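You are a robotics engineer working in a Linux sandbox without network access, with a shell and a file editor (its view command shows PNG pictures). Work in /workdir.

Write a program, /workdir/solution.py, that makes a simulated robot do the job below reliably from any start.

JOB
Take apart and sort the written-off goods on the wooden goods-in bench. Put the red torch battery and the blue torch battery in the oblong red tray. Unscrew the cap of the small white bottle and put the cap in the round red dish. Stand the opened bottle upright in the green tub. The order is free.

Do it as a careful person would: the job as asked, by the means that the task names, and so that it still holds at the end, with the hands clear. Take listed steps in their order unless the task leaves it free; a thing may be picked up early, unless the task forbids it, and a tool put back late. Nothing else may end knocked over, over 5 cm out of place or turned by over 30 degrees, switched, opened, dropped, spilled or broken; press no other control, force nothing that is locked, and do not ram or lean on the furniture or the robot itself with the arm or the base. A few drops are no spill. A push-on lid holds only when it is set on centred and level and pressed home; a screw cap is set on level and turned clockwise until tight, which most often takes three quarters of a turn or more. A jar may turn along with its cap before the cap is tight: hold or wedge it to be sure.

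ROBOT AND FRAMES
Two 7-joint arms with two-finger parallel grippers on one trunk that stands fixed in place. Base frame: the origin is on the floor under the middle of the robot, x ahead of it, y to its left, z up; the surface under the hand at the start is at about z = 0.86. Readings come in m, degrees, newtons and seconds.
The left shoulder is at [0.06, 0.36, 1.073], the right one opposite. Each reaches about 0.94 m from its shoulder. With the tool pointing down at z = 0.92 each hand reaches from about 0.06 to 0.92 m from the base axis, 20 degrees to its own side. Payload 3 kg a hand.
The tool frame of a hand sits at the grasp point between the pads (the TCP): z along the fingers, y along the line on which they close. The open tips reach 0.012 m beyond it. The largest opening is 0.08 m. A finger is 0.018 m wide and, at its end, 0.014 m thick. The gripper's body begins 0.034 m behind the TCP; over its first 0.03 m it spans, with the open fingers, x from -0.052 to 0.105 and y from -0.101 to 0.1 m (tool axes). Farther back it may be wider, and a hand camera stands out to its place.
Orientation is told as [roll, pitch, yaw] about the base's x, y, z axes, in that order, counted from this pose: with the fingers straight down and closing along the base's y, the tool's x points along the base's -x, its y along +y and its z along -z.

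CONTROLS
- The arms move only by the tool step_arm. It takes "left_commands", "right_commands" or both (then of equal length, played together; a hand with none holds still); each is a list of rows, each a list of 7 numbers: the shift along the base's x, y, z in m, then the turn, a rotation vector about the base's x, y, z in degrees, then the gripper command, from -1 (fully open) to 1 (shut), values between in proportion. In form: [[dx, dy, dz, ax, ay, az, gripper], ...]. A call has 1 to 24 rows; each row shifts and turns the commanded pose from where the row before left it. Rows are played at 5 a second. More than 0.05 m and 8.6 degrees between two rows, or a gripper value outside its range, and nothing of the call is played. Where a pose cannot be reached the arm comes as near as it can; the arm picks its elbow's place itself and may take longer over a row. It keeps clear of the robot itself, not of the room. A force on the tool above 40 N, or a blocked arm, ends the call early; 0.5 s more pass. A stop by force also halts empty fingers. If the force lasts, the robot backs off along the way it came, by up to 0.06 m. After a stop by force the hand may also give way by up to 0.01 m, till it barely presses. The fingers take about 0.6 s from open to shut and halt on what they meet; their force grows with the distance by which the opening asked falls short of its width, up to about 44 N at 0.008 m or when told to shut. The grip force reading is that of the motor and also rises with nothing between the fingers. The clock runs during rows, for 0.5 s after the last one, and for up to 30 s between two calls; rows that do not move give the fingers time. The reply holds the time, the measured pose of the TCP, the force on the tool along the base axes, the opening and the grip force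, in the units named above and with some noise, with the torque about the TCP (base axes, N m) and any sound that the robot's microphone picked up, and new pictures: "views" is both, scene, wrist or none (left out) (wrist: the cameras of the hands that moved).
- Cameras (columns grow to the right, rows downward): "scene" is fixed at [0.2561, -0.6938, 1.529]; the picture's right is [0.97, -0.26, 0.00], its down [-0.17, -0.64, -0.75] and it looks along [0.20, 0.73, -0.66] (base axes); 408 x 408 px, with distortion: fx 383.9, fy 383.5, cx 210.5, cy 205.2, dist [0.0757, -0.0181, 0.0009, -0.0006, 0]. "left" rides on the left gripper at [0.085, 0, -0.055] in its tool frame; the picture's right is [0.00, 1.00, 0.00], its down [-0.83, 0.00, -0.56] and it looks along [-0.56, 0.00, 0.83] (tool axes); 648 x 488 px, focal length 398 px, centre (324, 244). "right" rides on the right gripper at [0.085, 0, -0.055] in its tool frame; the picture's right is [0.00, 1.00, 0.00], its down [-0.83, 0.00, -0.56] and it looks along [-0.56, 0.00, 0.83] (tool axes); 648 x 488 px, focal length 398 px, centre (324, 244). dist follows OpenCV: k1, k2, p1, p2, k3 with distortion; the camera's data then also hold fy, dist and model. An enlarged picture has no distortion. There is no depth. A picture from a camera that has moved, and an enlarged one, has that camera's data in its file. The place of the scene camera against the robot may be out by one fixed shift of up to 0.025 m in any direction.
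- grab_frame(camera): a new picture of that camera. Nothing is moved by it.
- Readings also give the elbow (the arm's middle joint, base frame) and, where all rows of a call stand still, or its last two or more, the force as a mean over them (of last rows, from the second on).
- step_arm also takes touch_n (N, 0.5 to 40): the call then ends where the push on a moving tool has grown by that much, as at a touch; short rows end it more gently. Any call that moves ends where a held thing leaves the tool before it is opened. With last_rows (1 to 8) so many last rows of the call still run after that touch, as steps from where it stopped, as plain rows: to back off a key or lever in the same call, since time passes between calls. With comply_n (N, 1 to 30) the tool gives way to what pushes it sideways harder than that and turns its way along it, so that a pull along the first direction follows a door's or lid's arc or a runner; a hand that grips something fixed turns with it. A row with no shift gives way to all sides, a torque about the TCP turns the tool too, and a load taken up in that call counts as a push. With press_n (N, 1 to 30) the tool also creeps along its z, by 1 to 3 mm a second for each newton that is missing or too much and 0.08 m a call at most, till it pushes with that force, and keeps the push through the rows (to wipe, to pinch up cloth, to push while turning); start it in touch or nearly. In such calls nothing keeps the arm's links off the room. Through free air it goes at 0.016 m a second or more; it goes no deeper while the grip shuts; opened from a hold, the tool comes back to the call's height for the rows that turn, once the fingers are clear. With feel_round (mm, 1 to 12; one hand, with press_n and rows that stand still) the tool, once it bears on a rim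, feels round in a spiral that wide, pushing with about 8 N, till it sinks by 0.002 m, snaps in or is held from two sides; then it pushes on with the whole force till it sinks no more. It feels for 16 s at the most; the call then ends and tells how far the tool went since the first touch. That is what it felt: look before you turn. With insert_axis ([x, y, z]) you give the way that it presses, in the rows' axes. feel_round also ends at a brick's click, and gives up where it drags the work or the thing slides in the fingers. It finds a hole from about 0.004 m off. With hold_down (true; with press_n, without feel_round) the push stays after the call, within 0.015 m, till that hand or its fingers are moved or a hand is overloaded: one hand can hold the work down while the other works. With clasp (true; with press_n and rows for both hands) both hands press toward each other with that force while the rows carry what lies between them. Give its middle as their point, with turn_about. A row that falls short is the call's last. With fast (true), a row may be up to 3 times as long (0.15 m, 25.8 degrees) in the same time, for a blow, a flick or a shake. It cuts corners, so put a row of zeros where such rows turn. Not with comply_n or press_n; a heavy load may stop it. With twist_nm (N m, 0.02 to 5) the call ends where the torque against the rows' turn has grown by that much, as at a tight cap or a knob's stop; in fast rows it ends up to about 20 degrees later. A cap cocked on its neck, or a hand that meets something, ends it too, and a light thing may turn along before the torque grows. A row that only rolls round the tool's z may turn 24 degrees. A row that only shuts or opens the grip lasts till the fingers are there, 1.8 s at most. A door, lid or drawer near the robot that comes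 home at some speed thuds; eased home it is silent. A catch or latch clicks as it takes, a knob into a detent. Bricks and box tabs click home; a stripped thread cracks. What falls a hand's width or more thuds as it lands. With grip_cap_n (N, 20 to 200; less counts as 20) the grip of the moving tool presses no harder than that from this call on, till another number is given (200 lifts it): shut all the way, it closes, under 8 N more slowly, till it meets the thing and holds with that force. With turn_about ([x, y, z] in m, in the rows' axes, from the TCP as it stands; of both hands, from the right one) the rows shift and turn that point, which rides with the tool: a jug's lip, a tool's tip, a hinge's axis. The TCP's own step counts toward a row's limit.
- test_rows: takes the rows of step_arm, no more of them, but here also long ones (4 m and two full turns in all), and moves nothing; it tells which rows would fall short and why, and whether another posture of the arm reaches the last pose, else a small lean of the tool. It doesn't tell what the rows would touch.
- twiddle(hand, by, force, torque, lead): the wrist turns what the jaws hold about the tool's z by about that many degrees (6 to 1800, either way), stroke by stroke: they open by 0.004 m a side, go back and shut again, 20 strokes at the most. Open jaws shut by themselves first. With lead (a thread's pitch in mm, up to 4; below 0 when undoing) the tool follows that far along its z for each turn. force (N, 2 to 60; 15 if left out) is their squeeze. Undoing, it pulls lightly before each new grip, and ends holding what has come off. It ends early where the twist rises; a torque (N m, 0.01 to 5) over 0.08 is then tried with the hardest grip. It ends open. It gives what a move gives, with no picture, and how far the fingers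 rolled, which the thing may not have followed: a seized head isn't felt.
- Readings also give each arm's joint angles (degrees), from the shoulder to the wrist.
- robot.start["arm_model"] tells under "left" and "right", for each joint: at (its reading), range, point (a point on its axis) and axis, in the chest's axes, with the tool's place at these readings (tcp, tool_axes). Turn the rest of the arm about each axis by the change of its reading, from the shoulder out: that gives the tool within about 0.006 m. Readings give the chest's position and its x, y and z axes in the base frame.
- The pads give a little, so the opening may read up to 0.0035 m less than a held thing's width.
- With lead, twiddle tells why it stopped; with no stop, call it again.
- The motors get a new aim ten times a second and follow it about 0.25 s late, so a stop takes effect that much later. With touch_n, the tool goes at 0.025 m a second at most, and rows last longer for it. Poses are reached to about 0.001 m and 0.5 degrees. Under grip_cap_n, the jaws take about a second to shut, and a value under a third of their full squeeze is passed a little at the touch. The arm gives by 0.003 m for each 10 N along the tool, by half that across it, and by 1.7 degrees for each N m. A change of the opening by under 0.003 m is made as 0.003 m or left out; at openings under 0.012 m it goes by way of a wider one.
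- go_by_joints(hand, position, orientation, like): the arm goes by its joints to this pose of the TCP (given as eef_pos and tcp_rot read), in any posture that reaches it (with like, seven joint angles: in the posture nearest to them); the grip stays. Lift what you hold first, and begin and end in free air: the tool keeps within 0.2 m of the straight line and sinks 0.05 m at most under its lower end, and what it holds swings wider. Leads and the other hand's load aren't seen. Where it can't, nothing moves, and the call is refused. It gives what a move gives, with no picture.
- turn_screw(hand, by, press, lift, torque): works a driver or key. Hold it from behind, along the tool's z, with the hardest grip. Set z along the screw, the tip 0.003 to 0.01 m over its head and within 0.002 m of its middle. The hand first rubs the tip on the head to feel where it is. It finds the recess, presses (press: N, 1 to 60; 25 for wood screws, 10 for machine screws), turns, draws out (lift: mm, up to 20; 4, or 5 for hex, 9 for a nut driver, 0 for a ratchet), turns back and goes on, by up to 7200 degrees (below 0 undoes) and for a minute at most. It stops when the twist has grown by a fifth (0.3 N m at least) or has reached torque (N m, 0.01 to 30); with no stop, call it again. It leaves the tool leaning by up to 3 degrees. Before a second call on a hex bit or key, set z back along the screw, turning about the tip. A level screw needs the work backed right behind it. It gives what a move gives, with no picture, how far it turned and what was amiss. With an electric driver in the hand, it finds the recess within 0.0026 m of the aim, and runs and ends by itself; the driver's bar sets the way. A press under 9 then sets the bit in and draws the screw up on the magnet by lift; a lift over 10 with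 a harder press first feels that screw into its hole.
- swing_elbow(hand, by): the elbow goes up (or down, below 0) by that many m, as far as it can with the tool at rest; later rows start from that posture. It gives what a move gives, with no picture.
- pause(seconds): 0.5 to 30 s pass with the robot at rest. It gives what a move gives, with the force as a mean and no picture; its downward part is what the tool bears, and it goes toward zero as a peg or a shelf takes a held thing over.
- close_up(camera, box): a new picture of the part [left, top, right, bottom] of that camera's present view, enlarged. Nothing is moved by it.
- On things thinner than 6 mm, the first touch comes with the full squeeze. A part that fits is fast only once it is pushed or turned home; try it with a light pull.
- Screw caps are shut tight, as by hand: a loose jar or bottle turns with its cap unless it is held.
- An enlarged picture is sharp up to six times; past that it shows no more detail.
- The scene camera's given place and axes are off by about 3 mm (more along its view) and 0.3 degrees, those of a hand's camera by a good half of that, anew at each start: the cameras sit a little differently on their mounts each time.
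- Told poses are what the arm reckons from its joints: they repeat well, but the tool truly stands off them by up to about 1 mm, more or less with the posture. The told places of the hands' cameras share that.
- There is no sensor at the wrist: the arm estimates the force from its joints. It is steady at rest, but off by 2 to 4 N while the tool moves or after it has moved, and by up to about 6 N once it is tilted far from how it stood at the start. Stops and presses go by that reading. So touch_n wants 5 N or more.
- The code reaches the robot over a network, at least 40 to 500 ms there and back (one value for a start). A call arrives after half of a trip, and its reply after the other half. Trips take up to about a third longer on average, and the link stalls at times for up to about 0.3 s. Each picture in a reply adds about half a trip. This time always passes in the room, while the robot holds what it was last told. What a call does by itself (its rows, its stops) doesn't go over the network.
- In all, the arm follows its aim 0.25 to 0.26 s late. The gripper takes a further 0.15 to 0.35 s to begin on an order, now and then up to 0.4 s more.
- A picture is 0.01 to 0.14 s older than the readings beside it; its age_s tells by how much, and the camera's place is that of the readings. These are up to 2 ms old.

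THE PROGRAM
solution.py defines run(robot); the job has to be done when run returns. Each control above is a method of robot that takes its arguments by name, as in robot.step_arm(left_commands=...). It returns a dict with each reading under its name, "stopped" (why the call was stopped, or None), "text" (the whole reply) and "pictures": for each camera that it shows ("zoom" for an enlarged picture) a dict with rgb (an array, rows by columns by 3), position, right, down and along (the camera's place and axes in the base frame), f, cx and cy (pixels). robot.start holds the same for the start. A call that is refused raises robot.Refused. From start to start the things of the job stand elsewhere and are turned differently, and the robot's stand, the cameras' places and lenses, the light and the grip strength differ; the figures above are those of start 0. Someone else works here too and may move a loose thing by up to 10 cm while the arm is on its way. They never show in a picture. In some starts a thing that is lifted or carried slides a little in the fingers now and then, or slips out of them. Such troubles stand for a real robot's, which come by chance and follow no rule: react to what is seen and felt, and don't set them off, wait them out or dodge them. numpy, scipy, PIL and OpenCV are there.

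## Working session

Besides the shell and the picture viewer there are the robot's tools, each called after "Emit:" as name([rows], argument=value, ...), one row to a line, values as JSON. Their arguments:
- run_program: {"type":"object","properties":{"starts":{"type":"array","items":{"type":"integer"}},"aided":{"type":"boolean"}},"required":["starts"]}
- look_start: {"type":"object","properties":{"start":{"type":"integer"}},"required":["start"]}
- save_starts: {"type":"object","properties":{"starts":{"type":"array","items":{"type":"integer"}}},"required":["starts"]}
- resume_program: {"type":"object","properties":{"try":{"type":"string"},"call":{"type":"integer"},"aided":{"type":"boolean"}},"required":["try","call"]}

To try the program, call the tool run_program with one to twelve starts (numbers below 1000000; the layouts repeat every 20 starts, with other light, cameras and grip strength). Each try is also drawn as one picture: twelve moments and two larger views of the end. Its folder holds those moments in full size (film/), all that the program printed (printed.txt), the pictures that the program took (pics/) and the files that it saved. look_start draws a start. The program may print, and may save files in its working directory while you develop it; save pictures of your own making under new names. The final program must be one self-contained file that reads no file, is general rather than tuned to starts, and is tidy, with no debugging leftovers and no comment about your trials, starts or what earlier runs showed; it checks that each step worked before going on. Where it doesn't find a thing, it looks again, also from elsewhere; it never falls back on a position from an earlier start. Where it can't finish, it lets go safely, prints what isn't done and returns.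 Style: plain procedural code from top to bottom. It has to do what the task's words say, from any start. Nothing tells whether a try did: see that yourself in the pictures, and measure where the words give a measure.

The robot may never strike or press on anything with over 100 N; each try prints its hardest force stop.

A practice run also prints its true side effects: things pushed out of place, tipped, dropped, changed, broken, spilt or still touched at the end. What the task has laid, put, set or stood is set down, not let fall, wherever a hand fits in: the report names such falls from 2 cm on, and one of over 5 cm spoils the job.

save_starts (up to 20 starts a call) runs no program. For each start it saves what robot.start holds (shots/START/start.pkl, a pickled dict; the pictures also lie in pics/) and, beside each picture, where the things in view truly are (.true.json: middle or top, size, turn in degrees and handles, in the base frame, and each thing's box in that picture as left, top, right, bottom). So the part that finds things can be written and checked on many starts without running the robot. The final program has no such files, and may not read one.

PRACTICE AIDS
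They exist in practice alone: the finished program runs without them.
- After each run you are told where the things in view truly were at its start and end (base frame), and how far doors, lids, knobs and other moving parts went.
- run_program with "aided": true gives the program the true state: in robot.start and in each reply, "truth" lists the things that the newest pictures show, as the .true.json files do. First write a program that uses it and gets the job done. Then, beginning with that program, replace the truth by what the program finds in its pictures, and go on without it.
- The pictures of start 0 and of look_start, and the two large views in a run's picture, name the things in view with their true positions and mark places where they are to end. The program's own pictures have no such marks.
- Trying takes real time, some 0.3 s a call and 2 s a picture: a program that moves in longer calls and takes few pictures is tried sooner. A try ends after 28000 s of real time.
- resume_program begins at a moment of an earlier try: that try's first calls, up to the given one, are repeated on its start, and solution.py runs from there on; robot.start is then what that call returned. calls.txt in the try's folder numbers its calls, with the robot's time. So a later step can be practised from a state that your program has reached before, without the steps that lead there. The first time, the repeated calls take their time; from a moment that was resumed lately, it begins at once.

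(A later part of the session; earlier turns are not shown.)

```bash
cd /workdir; cat > summ.py <<'E'
import pickle, json, sys
for s in range(20):
    d=pickle.load(open(f'shots/{s}/start.pkl','rb'))
    t=json.load(open(f'shots/{s}/pics/000_scene.true.json'))['things']
    print('== start',s,'L',d['left_eef_pos'],'R',d['right_eef_pos'],'cam',d['pictures']['scene']['position'], d['pictures']['scene']['f'], d['pictures']['scene']['rgb'].shape, d['pictures']['left']['f'])
    for x in sorted(t,key=lambda x:x['name']):
        if 'centre' in x and x['name']!='lid': print('   %-16s'%x['name'],x['centre'],x.get('size'),x.get('yaw'), '' if 'size' in x else x)
E
python3 summ.py
```

```text
== start 0 L [0.511, 0.1577, 1.1462] R [0.5215, -0.254, 1.1204] cam [ 0.2561 -0.6938  1.529 ] 383.9 (408, 408, 3) 397.7
   ball dish        [0.45, -0.3, 0.878] [0.12, 0.117, 0.036] 180.0 
   delivery note    [0.65, 0.04, 0.86] [0.148, 0.21, 0.0] -94.0 
   empty carton     [0.7, 0.42, 0.95] [0.26, 0.2, 0.18] -87.0 
   faulty goods tray [0.43, 0.25, 0.882] [0.2, 0.14, 0.045] -180.0 
   food waste tub   [0.62, -0.3, 0.89] [0.125, 0.14, 0.06] -180.0 
   pill bottle      [0.47, -0.1, 0.908] [0.052, 0.052, 0.096] -180.0 
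   rubber stamp     [0.7, -0.15, 0.899] [0.062, 0.032, 0.078] -90.0 
   torch battery    [0.37, 0.05, 0.89] [0.033, 0.033, 0.061] 180.0 
   torch battery    [0.49, 0.06, 0.89] [0.033, 0.033, 0.061] 180.0 
== start 1 L [0.6359, 0.1002, 1.1073] R [0.5175, -0.3134, 1.1079] cam [ 0.2097 -0.6118  1.6567] 382.6 (408, 408, 3) 397.7
   ball dish        [0.45, -0.35, 0.878] [0.12, 0.117, 0.036] 180.0 
   delivery note    [0.65, -0.01, 0.86] [0.148, 0.21, 0.0] -94.0 
   empty carton     [0.7, 0.37, 0.95] [0.26, 0.2, 0.18] -87.0 
   faulty goods tray [0.43, 0.2, 0.882] [0.2, 0.14, 0.045] 180.0 
   food waste tub   [0.62, -0.35, 0.89] [0.125, 0.14, 0.06] 180.0 
   pill bottle      [0.47, -0.15, 0.908] [0.052, 0.052, 0.096] 180.0 
   rubber stamp     [0.7, -0.2, 0.899] [0.062, 0.032, 0.078] -90.0 
   torch battery    [0.37, 0.0, 0.89] [0.033, 0.033, 0.061] 180.0 
   torch battery    [0.49, 0.01, 0.89] [0.033, 0.033, 0.061] 180.0 
== start 2 L [0.5799, 0.0992, 1.1053] R [0.5906, -0.3695, 1.1037] cam [0.4059 0.8325 1.8565] 550.6 (408, 408, 3) 397.7
   ball dish        [0.45, -0.3, 0.878] [0.12, 0.117, 0.036] 180.0 
   can press lever  [0.765, -0.674, 1.202] None None {'name': 'can press lever', 'centre': [0.765, -0.674, 1.202], 'handles': [[0.828, -0.696, 1.337]], 'moves': 'turns', 'axis': [0.0, -1.0, 0.0], 'pivot': [0.724, -0.65, 1.115], 'now': 0.0, 'shut_open': [0.0, 135.0], 'box': [55, -4, 73, 20]}
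   can press ram    [0.669, -0.65, 1.091] None None {'name': 'can press ram', 'centre': [0.669, -0.65, 1.091], 'moves': 'slides', 'axis': [0.0, 0.0, -1.0], 'now': 0.0, 'shut_open': [0.0, 0.105], 'box': [75, 37, 93, 54]}
   delivery note    [0.65, 0.04, 0.86] [0.148, 0.21, 0.0] -94.0 
   empty carton     [0.7, 0.42, 0.95] [0.26, 0.2, 0.18] -87.0 
   faulty goods tray [0.43, 0.25, 0.882] [0.2, 0.14, 0.045] 180.0 
   food waste tub   [0.62, -0.3, 0.89] [0.125, 0.14, 0.06] 180.0 
   pill bottle      [0.47, -0.1, 0.908] [0.052, 0.052, 0.096] 180.0 
   rubber stamp     [0.7, -0.15, 0.899] [0.062, 0.032, 0.078] -90.0 
   torch battery    [0.37, 0.05, 0.89] [0.033, 0.033, 0.061] 180.0 
   torch battery    [0.49, 0.06, 0.89] [0.033, 0.033, 0.061] 180.0 
== start 3 L [0.5445, 0.0537, 1.2001] R [0.4393, -0.3458, 1.1026] cam [ 0.5888 -0.5561  1.7016] 379.2 (408, 408, 3) 397.7
   ball dish        [0.45, -0.35, 0.878] [0.12, 0.117, 0.036] 180.0 
   delivery note    [0.65, -0.01, 0.86] [0.148, 0.21, 0.0] -94.0 
   empty carton     [0.7, 0.37, 0.95] [0.26, 0.2, 0.18] -87.0 
   faulty goods tray [0.43, 0.2, 0.882] [0.2, 0.14, 0.045] -180.0 
   food waste tub   [0.62, -0.35, 0.89] [0.125, 0.14, 0.06] -180.0 
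   pill bottle      [0.47, -0.15, 0.908] [0.052, 0.052, 0.096] -180.0 
   rubber stamp     [0.7, -0.2, 0.899] [0.062, 0.032, 0.078] -90.0 
   torch battery    [0.37, 0.0, 0.89] [0.033, 0.033, 0.061] 180.0 
   torch battery    [0.49, 0.01, 0.89] [0.033, 0.033, 0.061] 180.0 
== start 4 L [0.5745, 0.2657, 1.2015] R [0.5331, -0.2174, 1.1575] cam [0.2305 0.6789 1.5388] 429.0 (408, 408, 3) 397.7
   ball dish        [0.45, -0.25, 0.878] [0.12, 0.117, 0.036] 180.0 
   can press ram    [0.669, -0.6, 1.091] None None {'name': 'can press ram', 'centre': [0.669, -0.6, 1.091], 'moves': 'slides', 'axis': [0.0, 0.0, -1.0], 'now': 0.0, 'shut_open': [0.0, 0.105], 'box': [175, 63, 190, 72]}
   delivery note    [0.65, 0.09, 0.86] [0.148, 0.21, 0.0] -94.0 
   empty carton     [0.7, 0.47, 0.95] [0.26, 0.2, 0.18] -87.0 
   faulty goods tray [0.43, 0.3, 0.882] [0.2, 0.14, 0.045] 180.0 
   food waste tub   [0.62, -0.25, 0.89] [0.125, 0.14, 0.06] 180.0 
   pill bottle      [0.47, -0.05, 0.908] [0.052, 0.052, 0.096] 180.0 
   rubber stamp     [0.7, -0.1, 0.899] [0.062, 0.032, 0.078] -90.0 
   torch battery    [0.37, 0.1, 0.89] [0.033, 0.033, 0.061] 180.0 
   torch battery    [0.49, 0.11, 0.89] [0.033, 0.033, 0.061] 180.0 
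== start 5 L [0.4967, 0.1318, 1.1963] R [0.5453, -0.3425, 1.1744] cam [ 0.1558 -0.6383  1.5353] 529.2 (408, 408, 3) 397.7
   ball dish        [0.5, -0.3, 0.878] [0.12, 0.117, 0.036] 180.0 
   can press ram    [0.719, -0.65, 1.091] None None {'name': 'can press ram', 'centre': [0.719, -0.65, 1.091], 'moves': 'slides', 'axis': [0.0, 0.0, -1.0], 'now': 0.0, 'shut_open': [0.0, 0.105]}
   delivery note    [0.7, 0.04, 0.86] [0.148, 0.21, 0.0] -94.0 
   faulty goods tray [0.48, 0.25, 0.882] [0.2, 0.14, 0.045] -180.0 
   food waste tub   [0.67, -0.3, 0.89] [0.125, 0.14, 0.06] -180.0 
   pill bottle      [0.52, -0.1, 0.908] [0.052, 0.052, 0.096] -180.0 
   rubber stamp     [0.75, -0.15, 0.899] [0.062, 0.032, 0.078] -90.0 
   torch battery    [0.42, 0.05, 0.89] [0.033, 0.033, 0.061] 180.0 
   torch battery    [0.54, 0.06, 0.89] [0.033, 0.033, 0.061] 180.0 
== start 6 L [0.4725, 0.2412, 1.175] R [0.5316, -0.1821, 1.1744] cam [ 0.2411 -0.9509  1.6729] 550.6 (408, 408, 3) 397.7
   ball dish        [0.55, -0.25, 0.878] [0.12, 0.117, 0.036] 180.0 
   delivery note    [0.75, 0.09, 0.86] [0.148, 0.21, 0.0] -94.0 
   faulty goods tray [0.53, 0.3, 0.882] [0.2, 0.14, 0.045] 180.0 
   food waste tub   [0.72, -0.25, 0.89] [0.125, 0.14, 0.06] 180.0 
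   pill bottle      [0.57, -0.05, 0.908] [0.052, 0.052, 0.096] 180.0 
   rubber stamp     [0.8, -0.1, 0.899] [0.062, 0.032, 0.078] -90.0 
   torch battery    [0.47, 0.1, 0.89] [0.033, 0.033, 0.061] 180.0 
   torch battery    [0.59, 0.11, 0.89] [0.033, 0.033, 0.061] 180.0 
== start 7 L [0.5665, 0.2739, 1.198] R [0.5302, -0.3043, 1.2022] cam [0.1132 0.6494 1.4488] 468.4 (408, 408, 3) 397.7
   ball dish        [0.55, -0.25, 0.878] [0.12, 0.117, 0.036] 180.0 
   can press ram    [0.769, -0.6, 1.091] None None {'name': 'can press ram', 'centre': [0.769, -0.6, 1.091], 'moves': 'slides', 'axis': [0.0, 0.0, -1.0], 'now': 0.0, 'shut_open': [0.0, 0.105], 'box': [242, 12, 271, 90]}
   delivery note    [0.75, 0.09, 0.86] [0.148, 0.21, 0.0] -94.0 
   empty carton     [0.8, 0.47, 0.95] [0.26, 0.2, 0.18] -87.0 
   faulty goods tray [0.53, 0.3, 0.882] [0.2, 0.14, 0.045] -180.0 
   food waste tub   [0.72, -0.25, 0.89] [0.125, 0.14, 0.06] -180.0 
   pill bottle      [0.57, -0.05, 0.908] [0.052, 0.052, 0.096] -180.0 
   torch battery    [0.47, 0.1, 0.89] [0.033, 0.033, 0.061] 180.0 
   torch battery    [0.59, 0.11, 0.89] [0.033, 0.033, 0.061] 180.0 
== start 8 L [0.6185, 0.1461, 1.2038] R [0.5512, -0.2961, 1.1735] cam [0.3262 0.687  1.4778] 419.2 (408, 408, 3) 397.7
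   ball dish        [0.45, -0.3, 0.878] [0.12, 0.117, 0.036] 180.0 
   can press lever  [0.765, -0.673, 1.202] None None {'name': 'can press lever', 'centre': [0.765, -0.673, 1.202], 'handles': [[0.828, -0.696, 1.337]], 'moves': 'turns', 'axis': [0.0, -1.0, 0.0], 'pivot': [0.724, -0.65, 1.115], 'now': 0.0, 'shut_open': [0.0, 135.0], 'box': [108, 9, 123, 45]}
   can press ram    [0.669, -0.65, 1.091] None None {'name': 'can press ram', 'centre': [0.669, -0.65, 1.091], 'moves': 'slides', 'axis': [0.0, 0.0, -1.0], 'now': 0.0, 'shut_open': [0.0, 0.105], 'box': [127, 9, 155, 80]}
   delivery note    [0.65, 0.04, 0.86] [0.148, 0.21, 0.0] -94.0 
   empty carton     [0.7, 0.42, 0.95] [0.26, 0.2, 0.18] -87.0 
   faulty goods tray [0.43, 0.25, 0.882] [0.2, 0.14, 0.045] -180.0 
   food waste tub   [0.62, -0.3, 0.89] [0.125, 0.14, 0.06] -180.0 
   pill bottle      [0.47, -0.1, 0.908] [0.052, 0.052, 0.096] -180.0 
   rubber stamp     [0.7, -0.15, 0.899] [0.062, 0.032, 0.078] -90.0 
   torch battery    [0.37, 0.05, 0.89] [0.033, 0.033, 0.061] 180.0 
   torch battery    [0.49, 0.06, 0.89] [0.033, 0.033, 0.061] 180.0 
== start 9 L [0.6329, 0.1749, 1.1463] R [0.5673, -0.2823, 1.109] cam [0.2865 0.9333 1.7249] 550.6 (408, 408, 3) 397.7
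   ball dish        [0.5, -0.3, 0.878] [0.12, 0.117, 0.036] 180.0 
   can press ram    [0.719, -0.65, 1.091] None None {'name': 'can press ram', 'centre': [0.719, -0.65, 1.091], 'moves': 'slides', 'axis': [0.0, 0.0, -1.0], 'now': 0.0, 'shut_open': [0.0, 0.105], 'box': [159, -5, 168, 6]}
   delivery note    [0.7, 0.04, 0.86] [0.148, 0.21, 0.0] -94.0 
   empty carton     [0.75, 0.42, 0.95] [0.26, 0.2, 0.18] -87.0 
   faulty goods tray [0.48, 0.25, 0.882] [0.2, 0.14, 0.045] -180.0 
   food waste tub   [0.67, -0.3, 0.89] [0.125, 0.14, 0.06] -180.0 
   pill bottle      [0.52, -0.1, 0.908] [0.052, 0.052, 0.096] -180.0 
   rubber stamp     [0.75, -0.15, 0.899] [0.062, 0.032, 0.078] -90.0 
   torch battery    [0.42, 0.05, 0.89] [0.033, 0.033, 0.061] 180.0 
   torch battery    [0.54, 0.06, 0.89] [0.033, 0.033, 0.061] 180.0 
== start 10 L [0.6172, 0.3237, 1.101] R [0.6211, -0.2059, 1.1909] cam [0.3672 0.7315 1.5617] 409.7 (408, 408, 3) 397.7
   ball dish        [0.45, -0.2, 0.878] [0.12, 0.117, 0.036] 180.0 
   can press ram    [0.669, -0.55, 1.091] None None {'name': 'can press ram', 'centre': [0.669, -0.55, 1.091], 'moves': 'slides', 'axis': [0.0, 0.0, -1.0], 'now': 0.0, 'shut_open': [0.0, 0.105], 'box': [115, 8, 135, 55]}
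   delivery note    [0.65, 0.14, 0.86] [0.148, 0.21, 0.0] -94.0 
   empty carton     [0.7, 0.52, 0.95] [0.26, 0.2, 0.18] -87.0 
   faulty goods tray [0.43, 0.35, 0.882] [0.2, 0.14, 0.045] 180.0 
   food waste tub   [0.62, -0.2, 0.89] [0.125, 0.14, 0.06] 180.0 
   pill bottle      [0.47, 0.0, 0.908] [0.052, 0.052, 0.096] 180.0 
   rubber stamp     [0.7, -0.05, 0.899] [0.062, 0.032, 0.078] -90.0 
   torch battery    [0.37, 0.15, 0.89] [0.033, 0.033, 0.061] 180.0 
   torch battery    [0.49, 0.16, 0.89] [0.033, 0.033, 0.061] 180.0 
== start 11 L [0.5036, 0.1631, 1.1196] R [0.5683, -0.2976, 1.1532] cam [-0.0165  0.8605  2.2927] 550.6 (408, 408, 3) 397.7
   ball dish        [0.45, -0.3, 0.878] [0.12, 0.117, 0.036] 180.0 
   can press lever  [0.765, -0.673, 1.202] None None {'name': 'can press lever', 'centre': [0.765, -0.673, 1.202], 'handles': [[0.828, -0.696, 1.337]], 'moves': 'turns', 'axis': [0.0, -1.0, 0.0], 'pivot': [0.724, -0.65, 1.115], 'now': 0.0, 'shut_open': [0.0, 135.0], 'box': [198, -5, 208, 6]}
   can press ram    [0.669, -0.65, 1.091] None None {'name': 'can press ram', 'centre': [0.669, -0.65, 1.091], 'moves': 'slides', 'axis': [0.0, 0.0, -1.0], 'now': 0.0, 'shut_open': [0.0, 0.105], 'box': [216, -5, 224, 18]}
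   delivery note    [0.65, 0.04, 0.86] [0.148, 0.21, 0.0] -94.0 
   empty carton     [0.7, 0.42, 0.95] [0.26, 0.2, 0.18] -87.0 
   faulty goods tray [0.43, 0.25, 0.882] [0.2, 0.14, 0.045] -180.0 
   food waste tub   [0.62, -0.3, 0.89] [0.125, 0.14, 0.06] -180.0 
   pill bottle      [0.47, -0.1, 0.908] [0.052, 0.052, 0.096] -180.0 
   rubber stamp     [0.7, -0.15, 0.899] [0.062, 0.032, 0.078] -90.0 
   torch battery    [0.37, 0.05, 0.89] [0.033, 0.033, 0.061] 180.0 
   torch battery    [0.49, 0.06, 0.89] [0.033, 0.033, 0.061] 180.0 
== start 12 L [0.4817, 0.3591, 1.1733] R [0.5379, -0.1348, 1.2039] cam [0.566  0.7395 1.607 ] 403.6 (408, 408, 3) 397.7
   ball dish        [0.55, -0.15, 0.878] [0.12, 0.117, 0.036] 180.0 
   can press ram    [0.769, -0.5, 1.091] None None {'name': 'can press ram', 'centre': [0.769, -0.5, 1.091], 'moves': 'slides', 'axis': [0.0, 0.0, -1.0], 'now': 0.0, 'shut_open': [0.0, 0.105], 'box': [58, -6, 92, 55]}
   delivery note    [0.75, 0.19, 0.86] [0.148, 0.21, 0.0] -94.0 
   faulty goods tray [0.53, 0.4, 0.882] [0.2, 0.14, 0.045] 180.0 
   food waste tub   [0.72, -0.15, 0.89] [0.125, 0.14, 0.06] 180.0 
   pill bottle      [0.57, 0.05, 0.908] [0.052, 0.052, 0.096] 180.0 
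   rubber stamp     [0.8, 0.0, 0.899] [0.062, 0.032, 0.078] -90.0 
   torch battery    [0.47, 0.2, 0.89] [0.033, 0.033, 0.061] 180.0 
   torch battery    [0.59, 0.21, 0.89] [0.033, 0.033, 0.061] 180.0 
== start 13 L [0.5791, 0.2741, 1.1459] R [0.5931, -0.2574, 1.139] cam [0.2078 0.7053 1.4933] 429.7 (408, 408, 3) 397.7
   ball dish        [0.45, -0.25, 0.878] [0.12, 0.117, 0.036] 180.0 
   can press ram    [0.669, -0.6, 1.091] None None {'name': 'can press ram', 'centre': [0.669, -0.6, 1.091], 'moves': 'slides', 'axis': [0.0, 0.0, -1.0], 'now': 0.0, 'shut_open': [0.0, 0.105], 'box': [170, 45, 197, 70]}
   delivery note    [0.65, 0.09, 0.86] [0.148, 0.21, 0.0] -94.0 
   empty carton     [0.7, 0.47, 0.95] [0.26, 0.2, 0.18] -87.0 
   faulty goods tray [0.43, 0.3, 0.882] [0.2, 0.14, 0.045] 180.0 
   food waste tub   [0.62, -0.25, 0.89] [0.125, 0.14, 0.06] 180.0 
   pill bottle      [0.47, -0.05, 0.908] [0.052, 0.052, 0.096] 180.0 
   rubber stamp     [0.7, -0.1, 0.899] [0.062, 0.032, 0.078] -90.0 
   torch battery    [0.37, 0.1, 0.89] [0.033, 0.033, 0.061] 180.0 
   torch battery    [0.49, 0.11, 0.89] [0.033, 0.033, 0.061] 180.0 
== start 14 L [0.5842, 0.2439, 1.2019] R [0.4953, -0.2303, 1.1769] cam [ 0.6064 -0.4128  1.7161] 405.1 (408, 408, 3) 397.7
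   ball dish        [0.55, -0.2, 0.878] [0.12, 0.117, 0.036] 180.0 
   can press ram    [0.769, -0.55, 1.091] None None {'name': 'can press ram', 'centre': [0.769, -0.55, 1.091], 'moves': 'slides', 'axis': [0.0, 0.0, -1.0], 'now': 0.0, 'shut_open': [0.0, 0.105]}
   delivery note    [0.75, 0.14, 0.86] [0.148, 0.21, 0.0] -94.0 
   empty carton     [0.8, 0.52, 0.95] [0.26, 0.2, 0.18] -87.0 
   faulty goods tray [0.53, 0.35, 0.882] [0.2, 0.14, 0.045] 180.0 
   food waste tub   [0.72, -0.2, 0.89] [0.125, 0.14, 0.06] 180.0 
   pill bottle      [0.57, 0.0, 0.908] [0.052, 0.052, 0.096] 180.0 
   torch battery    [0.47, 0.15, 0.89] [0.033, 0.033, 0.061] 180.0 
   torch battery    [0.59, 0.16, 0.89] [0.033, 0.033, 0.061] 180.0 
== start 15 L [0.519, 0.1199, 1.2077] R [0.5705, -0.2852, 1.1477] cam [0.1412 0.5823 1.5588] 467.9 (408, 408, 3) 397.7
   ball dish        [0.45, -0.3, 0.878] [0.12, 0.117, 0.036] 180.0 
   delivery note    [0.65, 0.04, 0.86] [0.148, 0.21, 0.0] -94.0 
   empty carton     [0.7, 0.42, 0.95] [0.26, 0.2, 0.18] -87.0 
   faulty goods tray [0.43, 0.25, 0.882] [0.2, 0.14, 0.045] -180.0 
   food waste tub   [0.62, -0.3, 0.89] [0.125, 0.14, 0.06] -180.0 
   pill bottle      [0.47, -0.1, 0.908] [0.052, 0.052, 0.096] -180.0 
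   rubber stamp     [0.7, -0.15, 0.899] [0.062, 0.032, 0.078] -90.0 
   torch battery    [0.37, 0.05, 0.89] [0.033, 0.033, 0.061] 180.0 
   torch battery    [0.49, 0.06, 0.89] [0.033, 0.033, 0.061] 180.0 
== start 16 L [0.5749, 0.2675, 1.1783] R [0.6466, -0.2392, 1.1949] cam [ 0.5369 -0.5612  1.6273] 520.4 (408, 408, 3) 397.7
   ball dish        [0.45, -0.25, 0.878] [0.12, 0.117, 0.036] 180.0 
   delivery note    [0.65, 0.09, 0.86] [0.148, 0.21, 0.0] -94.0 
   empty carton     [0.7, 0.47, 0.95] [0.26, 0.2, 0.18] -87.0 
   faulty goods tray [0.43, 0.3, 0.882] [0.2, 0.14, 0.045] 180.0 
   food waste tub   [0.62, -0.25, 0.89] [0.125, 0.14, 0.06] 180.0 
   pill bottle      [0.47, -0.05, 0.908] [0.052, 0.052, 0.096] 180.0 
   rubber stamp     [0.7, -0.1, 0.899] [0.062, 0.032, 0.078] -90.0 
   torch battery    [0.37, 0.1, 0.89] [0.033, 0.033, 0.061] 180.0 
   torch battery    [0.49, 0.11, 0.89] [0.033, 0.033, 0.061] 180.0 
== start 17 L [0.5639, 0.3103, 1.1285] R [0.5858, -0.2612, 1.1008] cam [ 0.3066 -0.66    1.4383] 420.3 (408, 408, 3) 397.7
   ball dish        [0.45, -0.2, 0.878] [0.12, 0.117, 0.036] 180.0 
   delivery note    [0.65, 0.14, 0.86] [0.148, 0.21, 0.0] -94.0 
   empty carton     [0.7, 0.52, 0.95] [0.26, 0.2, 0.18] -87.0 
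   faulty goods tray [0.43, 0.35, 0.882] [0.2, 0.14, 0.045] 180.0 
   food waste tub   [0.62, -0.2, 0.89] [0.125, 0.14, 0.06] 180.0 
   pill bottle      [0.47, 0.0, 0.908] [0.052, 0.052, 0.096] 180.0 
   rubber stamp     [0.7, -0.05, 0.899] [0.062, 0.032, 0.078] -90.0 
   torch battery    [0.37, 0.15, 0.89] [0.033, 0.033, 0.061] 180.0 
   torch battery    [0.49, 0.16, 0.89] [0.033, 0.033, 0.061] 180.0 
== start 18 L [0.6331, 0.2538, 1.1809] R [0.5591, -0.2061, 1.1502] cam [ 0.8279 -0.3187  1.7054] 374.5 (408, 408, 3) 397.7
   ball dish        [0.55, -0.2, 0.878] [0.12, 0.117, 0.036] 180.0 
   delivery note    [0.75, 0.14, 0.86] [0.148, 0.21, 0.0] -94.0 
   empty carton     [0.8, 0.52, 0.95] [0.26, 0.2, 0.18] -87.0 
   faulty goods tray [0.53, 0.35, 0.882] [0.2, 0.14, 0.045] 180.0 
   food waste tub   [0.72, -0.2, 0.89] [0.125, 0.14, 0.06] 180.0 
   pill bottle      [0.57, 0.0, 0.908] [0.052, 0.052, 0.096] 180.0 
   rubber stamp     [0.8, -0.05, 0.899] [0.062, 0.032, 0.078] -90.0 
   torch battery    [0.47, 0.15, 0.89] [0.033, 0.033, 0.061] 180.0 
   torch battery    [0.59, 0.16, 0.89] [0.033, 0.033, 0.061] 180.0 
== start 19 L [0.6469, 0.2308, 1.1575] R [0.5588, -0.3013, 1.1092] cam [0.2085 0.6342 1.5405] 550.6 (408, 408, 3) 397.7
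   ball dish        [0.55, -0.25, 0.878] [0.12, 0.117, 0.036] 180.0 
   delivery note    [0.75, 0.09, 0.86] [0.148, 0.21, 0.0] -94.0 
   empty carton     [0.8, 0.47, 0.95] [0.26, 0.2, 0.18] -87.0 
   faulty goods tray [0.53, 0.3, 0.882] [0.2, 0.14, 0.045] -180.0 
   food waste tub   [0.72, -0.25, 0.89] [0.125, 0.14, 0.06] -180.0 
   pill bottle      [0.57, -0.05, 0.908] [0.052, 0.052, 0.096] -180.0 
   rubber stamp     [0.8, -0.1, 0.899] [0.062, 0.032, 0.078] -90.0 
   torch battery    [0.47, 0.1, 0.89] [0.033, 0.033, 0.061] 180.0 
   torch battery    [0.59, 0.11, 0.89] [0.033, 0.033, 0.061] 180.0 
```

View /workdir/v/scenes.png

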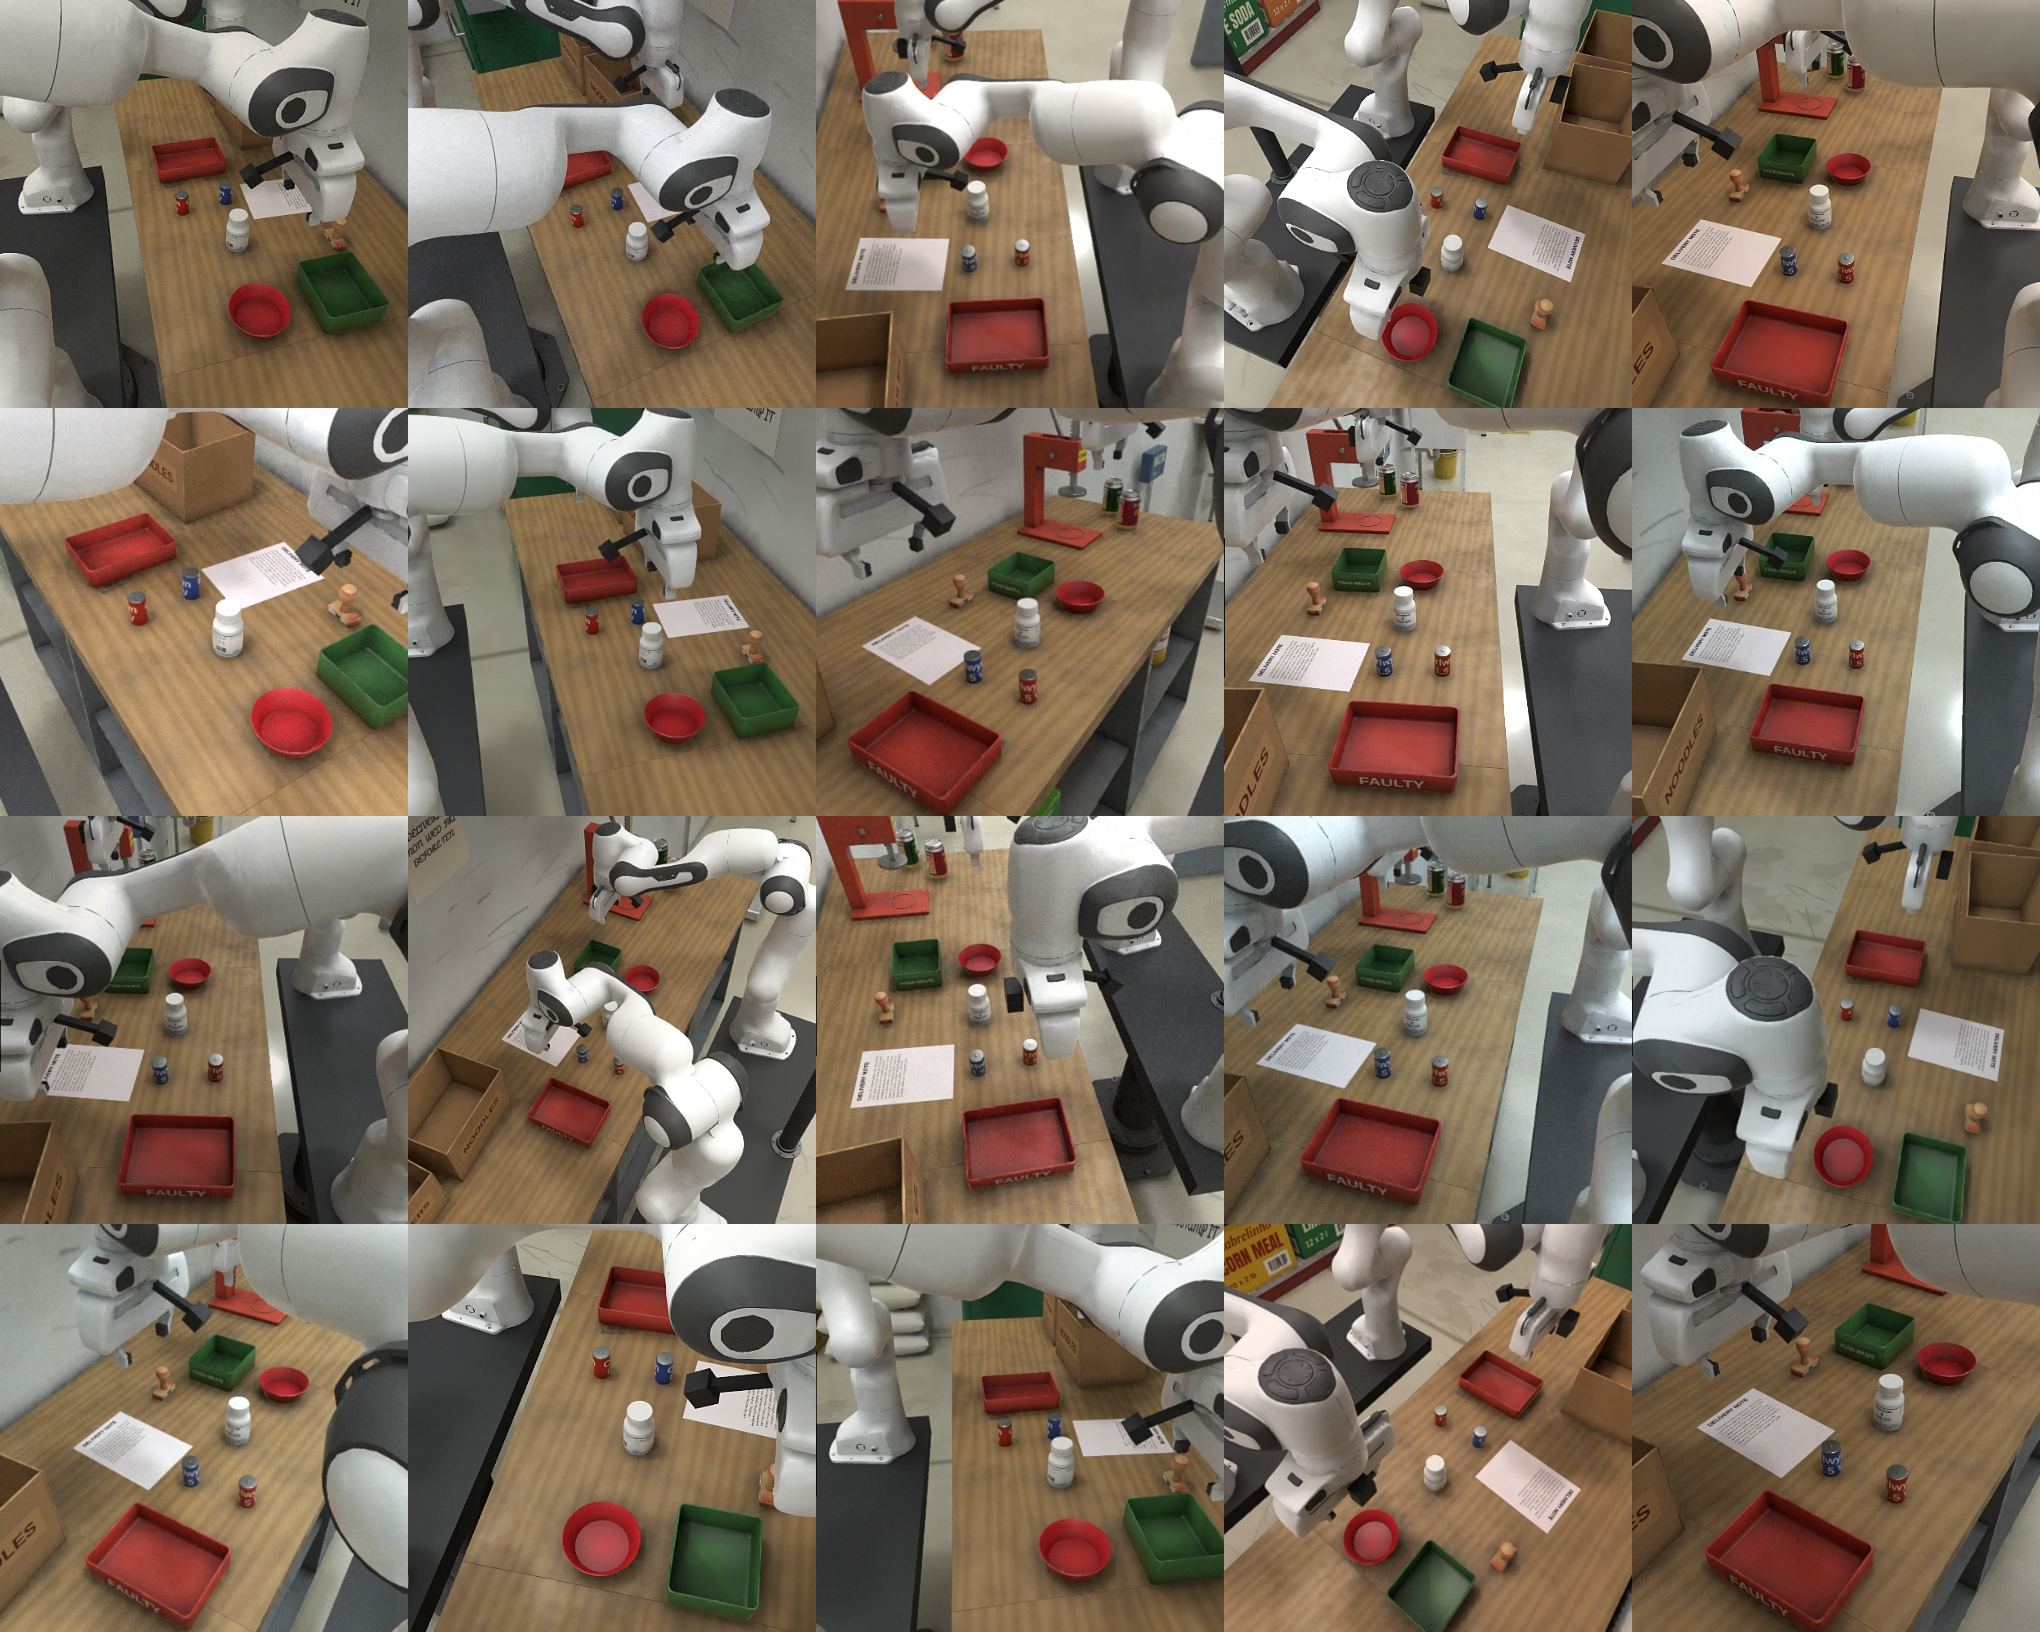

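View /workdir/v/wrists0.png

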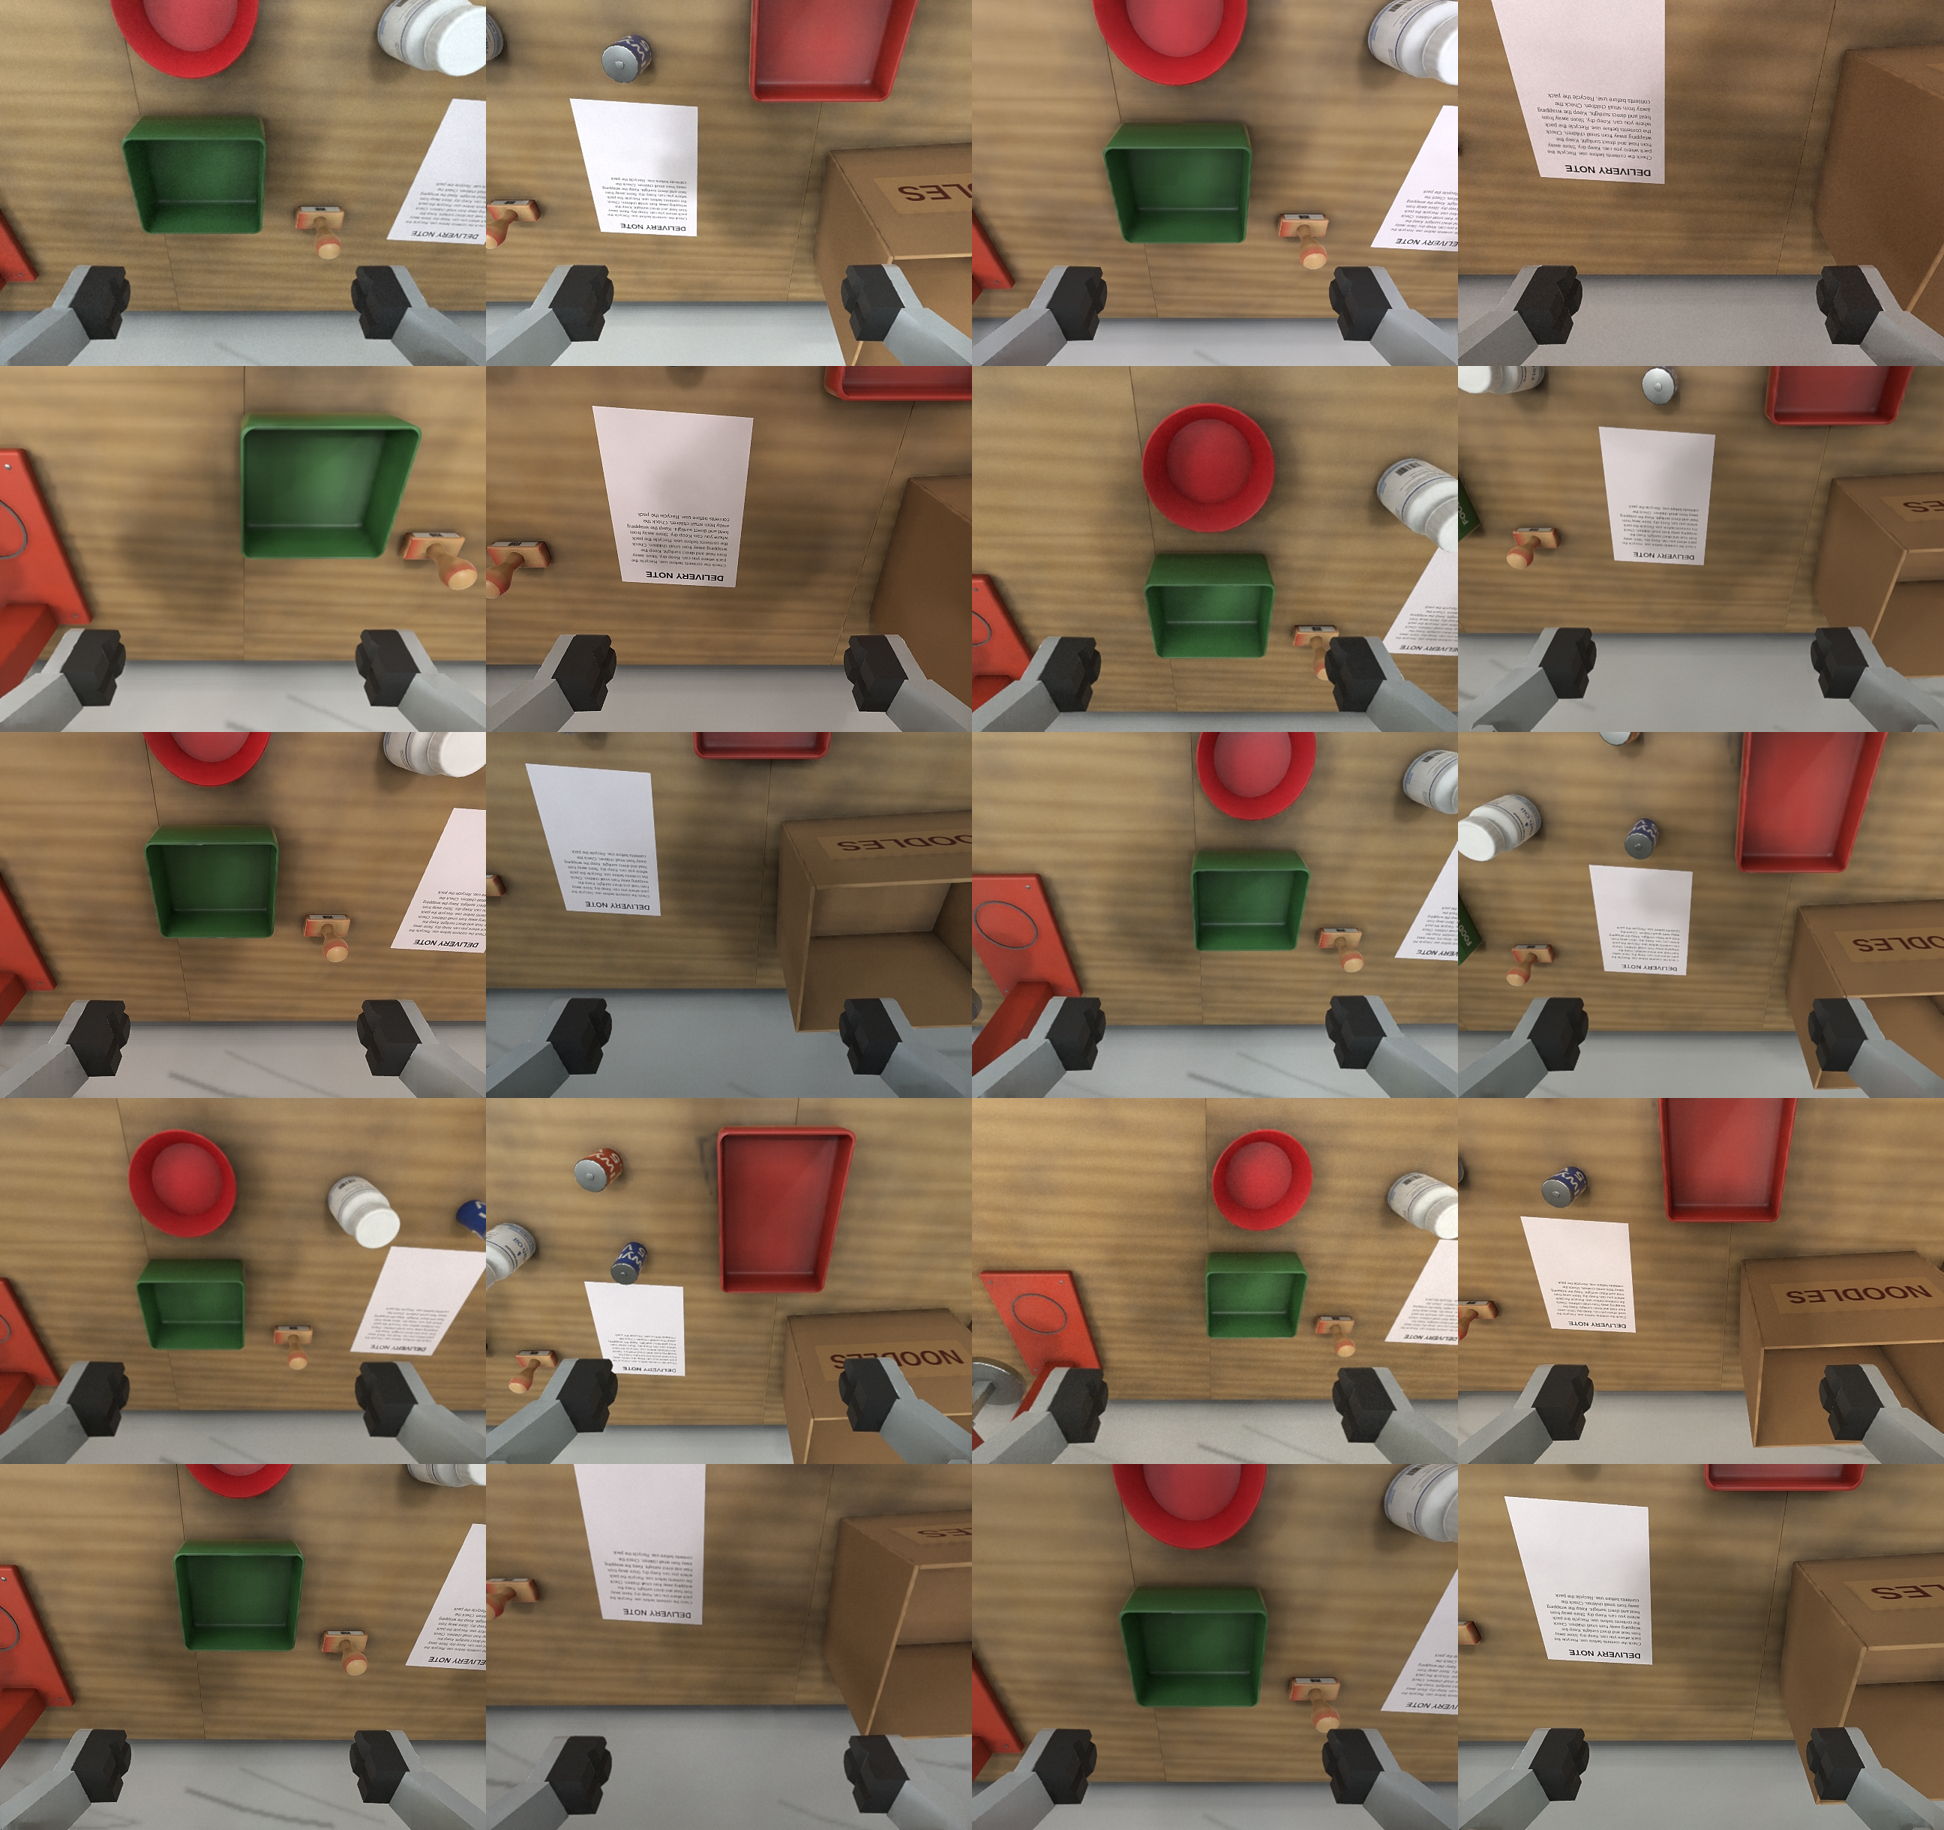

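```bash
cd /workdir; cat > solution.py <<'E'
import numpy as np, pickle
from scipy.spatial.transform import Rotation as Rot
R0=np.diag([-1.,1,-1])
def ori(yaw=0,pitch=0,roll=0): return Rot.from_euler('xyz',[roll,pitch,yaw],degrees=True).as_matrix()@R0
S={}; G={'left':-1,'right':-1}; LOG=[]
def note(r,tag=''):
    S.update(r); LOG.append((tag,r))
    print(tag,'t',r.get('time'),'stopped',r.get('stopped'))
    for h in ('left','right'):
        if h+'_eef_pos' in r: print('   ',h,r[h+'_eef_pos'],r[h+'_tcp_rot'],'F',r[h+'_contact_force'],'M',r[h+'_moment'],'w',r[h+'_gripper_width'],r[h+'_grasp_force'],r[h+'_joint angles'],r[h+'_elbow'])
    return r
def pose(h):
    a=S[h+'_tcp_rot']; return np.array(S[h+'_eef_pos']),ori(a[2],a[1],a[0])
def move(robot,h,p,R=None,step=0.04,tag='',**kw):
    p0,Ra=pose(h); R=Ra if R is None else R
    d=np.array(p)-p0; rv=Rot.from_matrix(R@Ra.T).as_rotvec(degrees=True)
    n=int(max(1,np.ceil(np.linalg.norm(d)/step),np.ceil(np.linalg.norm(rv)/8)))
    rows=[list(d/n)+list(rv/n)+[G[h]]]*n
    while rows:
        r=note(robot.step_arm(**{h+'_commands':rows[:24]},**kw),tag); rows=rows[24:]
    return r
def grip(robot,h,g,**kw):
    G[h]=g
    return note(robot.step_arm(**{h+'_commands':[[0]*6+[g]]*3},**kw),'grip')
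def run(robot):
    note(robot.start,'start')
    T={t['name']:t for t in robot.start['truth'] if 'centre' in t}
    b=np.array(T['pill bottle']['centre']); dish=np.array(T['ball dish']['centre']); tub=np.array(T['food waste tub']['centre'])
    try:
        move(robot,'left',[0.36,0.24,1.25],ori(0,5),views='wrist',tag='survey')
        r=move(robot,'right',[0.36,-0.2,1.25],ori(0,5),views='wrist',tag='survey'); print(r['text'])
        move(robot,'left',[0.45,0.35,1.2],ori(0,0))
        move(robot,'right',[b[0],b[1],1.06],ori(),views='wrist',tag='hover')
        move(robot,'right',[b[0],b[1],0.985],ori(),views='wrist',tag='hover2')
        move(robot,'right',[b[0],b[1],0.952],ori(),views='wrist',tag='down',touch_n=8)
        r=grip(robot,'right',1,views='wrist'); print(r['text'])
        move(robot,'right',[b[0],b[1],1.09],ori(),views='both',tag='lift')
        RB=ori(-80,-90); z=RB[:,2]; pb=np.array([b[0],b[1],1.09-0.092+0.035])
        move(robot,'left',pb-0.2*z+[0,0,0.1],RB,views='both',tag='B pre')
        move(robot,'left',pb-0.1*z,RB,views='both',tag='B pre2')
        move(robot,'left',pb-0.002*z,RB,views='both',tag='B in',touch_n=8)
        grip(robot,'left',1,views='both')
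        for i in range(3):
            r=note(robot.twiddle(hand='right',by=-360,force=30,torque=2,lead=-3),'twiddle'); print(r['text'])
            print({k:v for k,v in r.items() if k not in('text','truth','pictures')})
            note(robot.grab_frame(camera='left'),'left'); note(robot.grab_frame(camera='right'),'right')
            if S['right_gripper_width']<0.046: break
    finally:
        pickle.dump(LOG,open('log.pkl','wb'))
E
```

```text
(no output)
```

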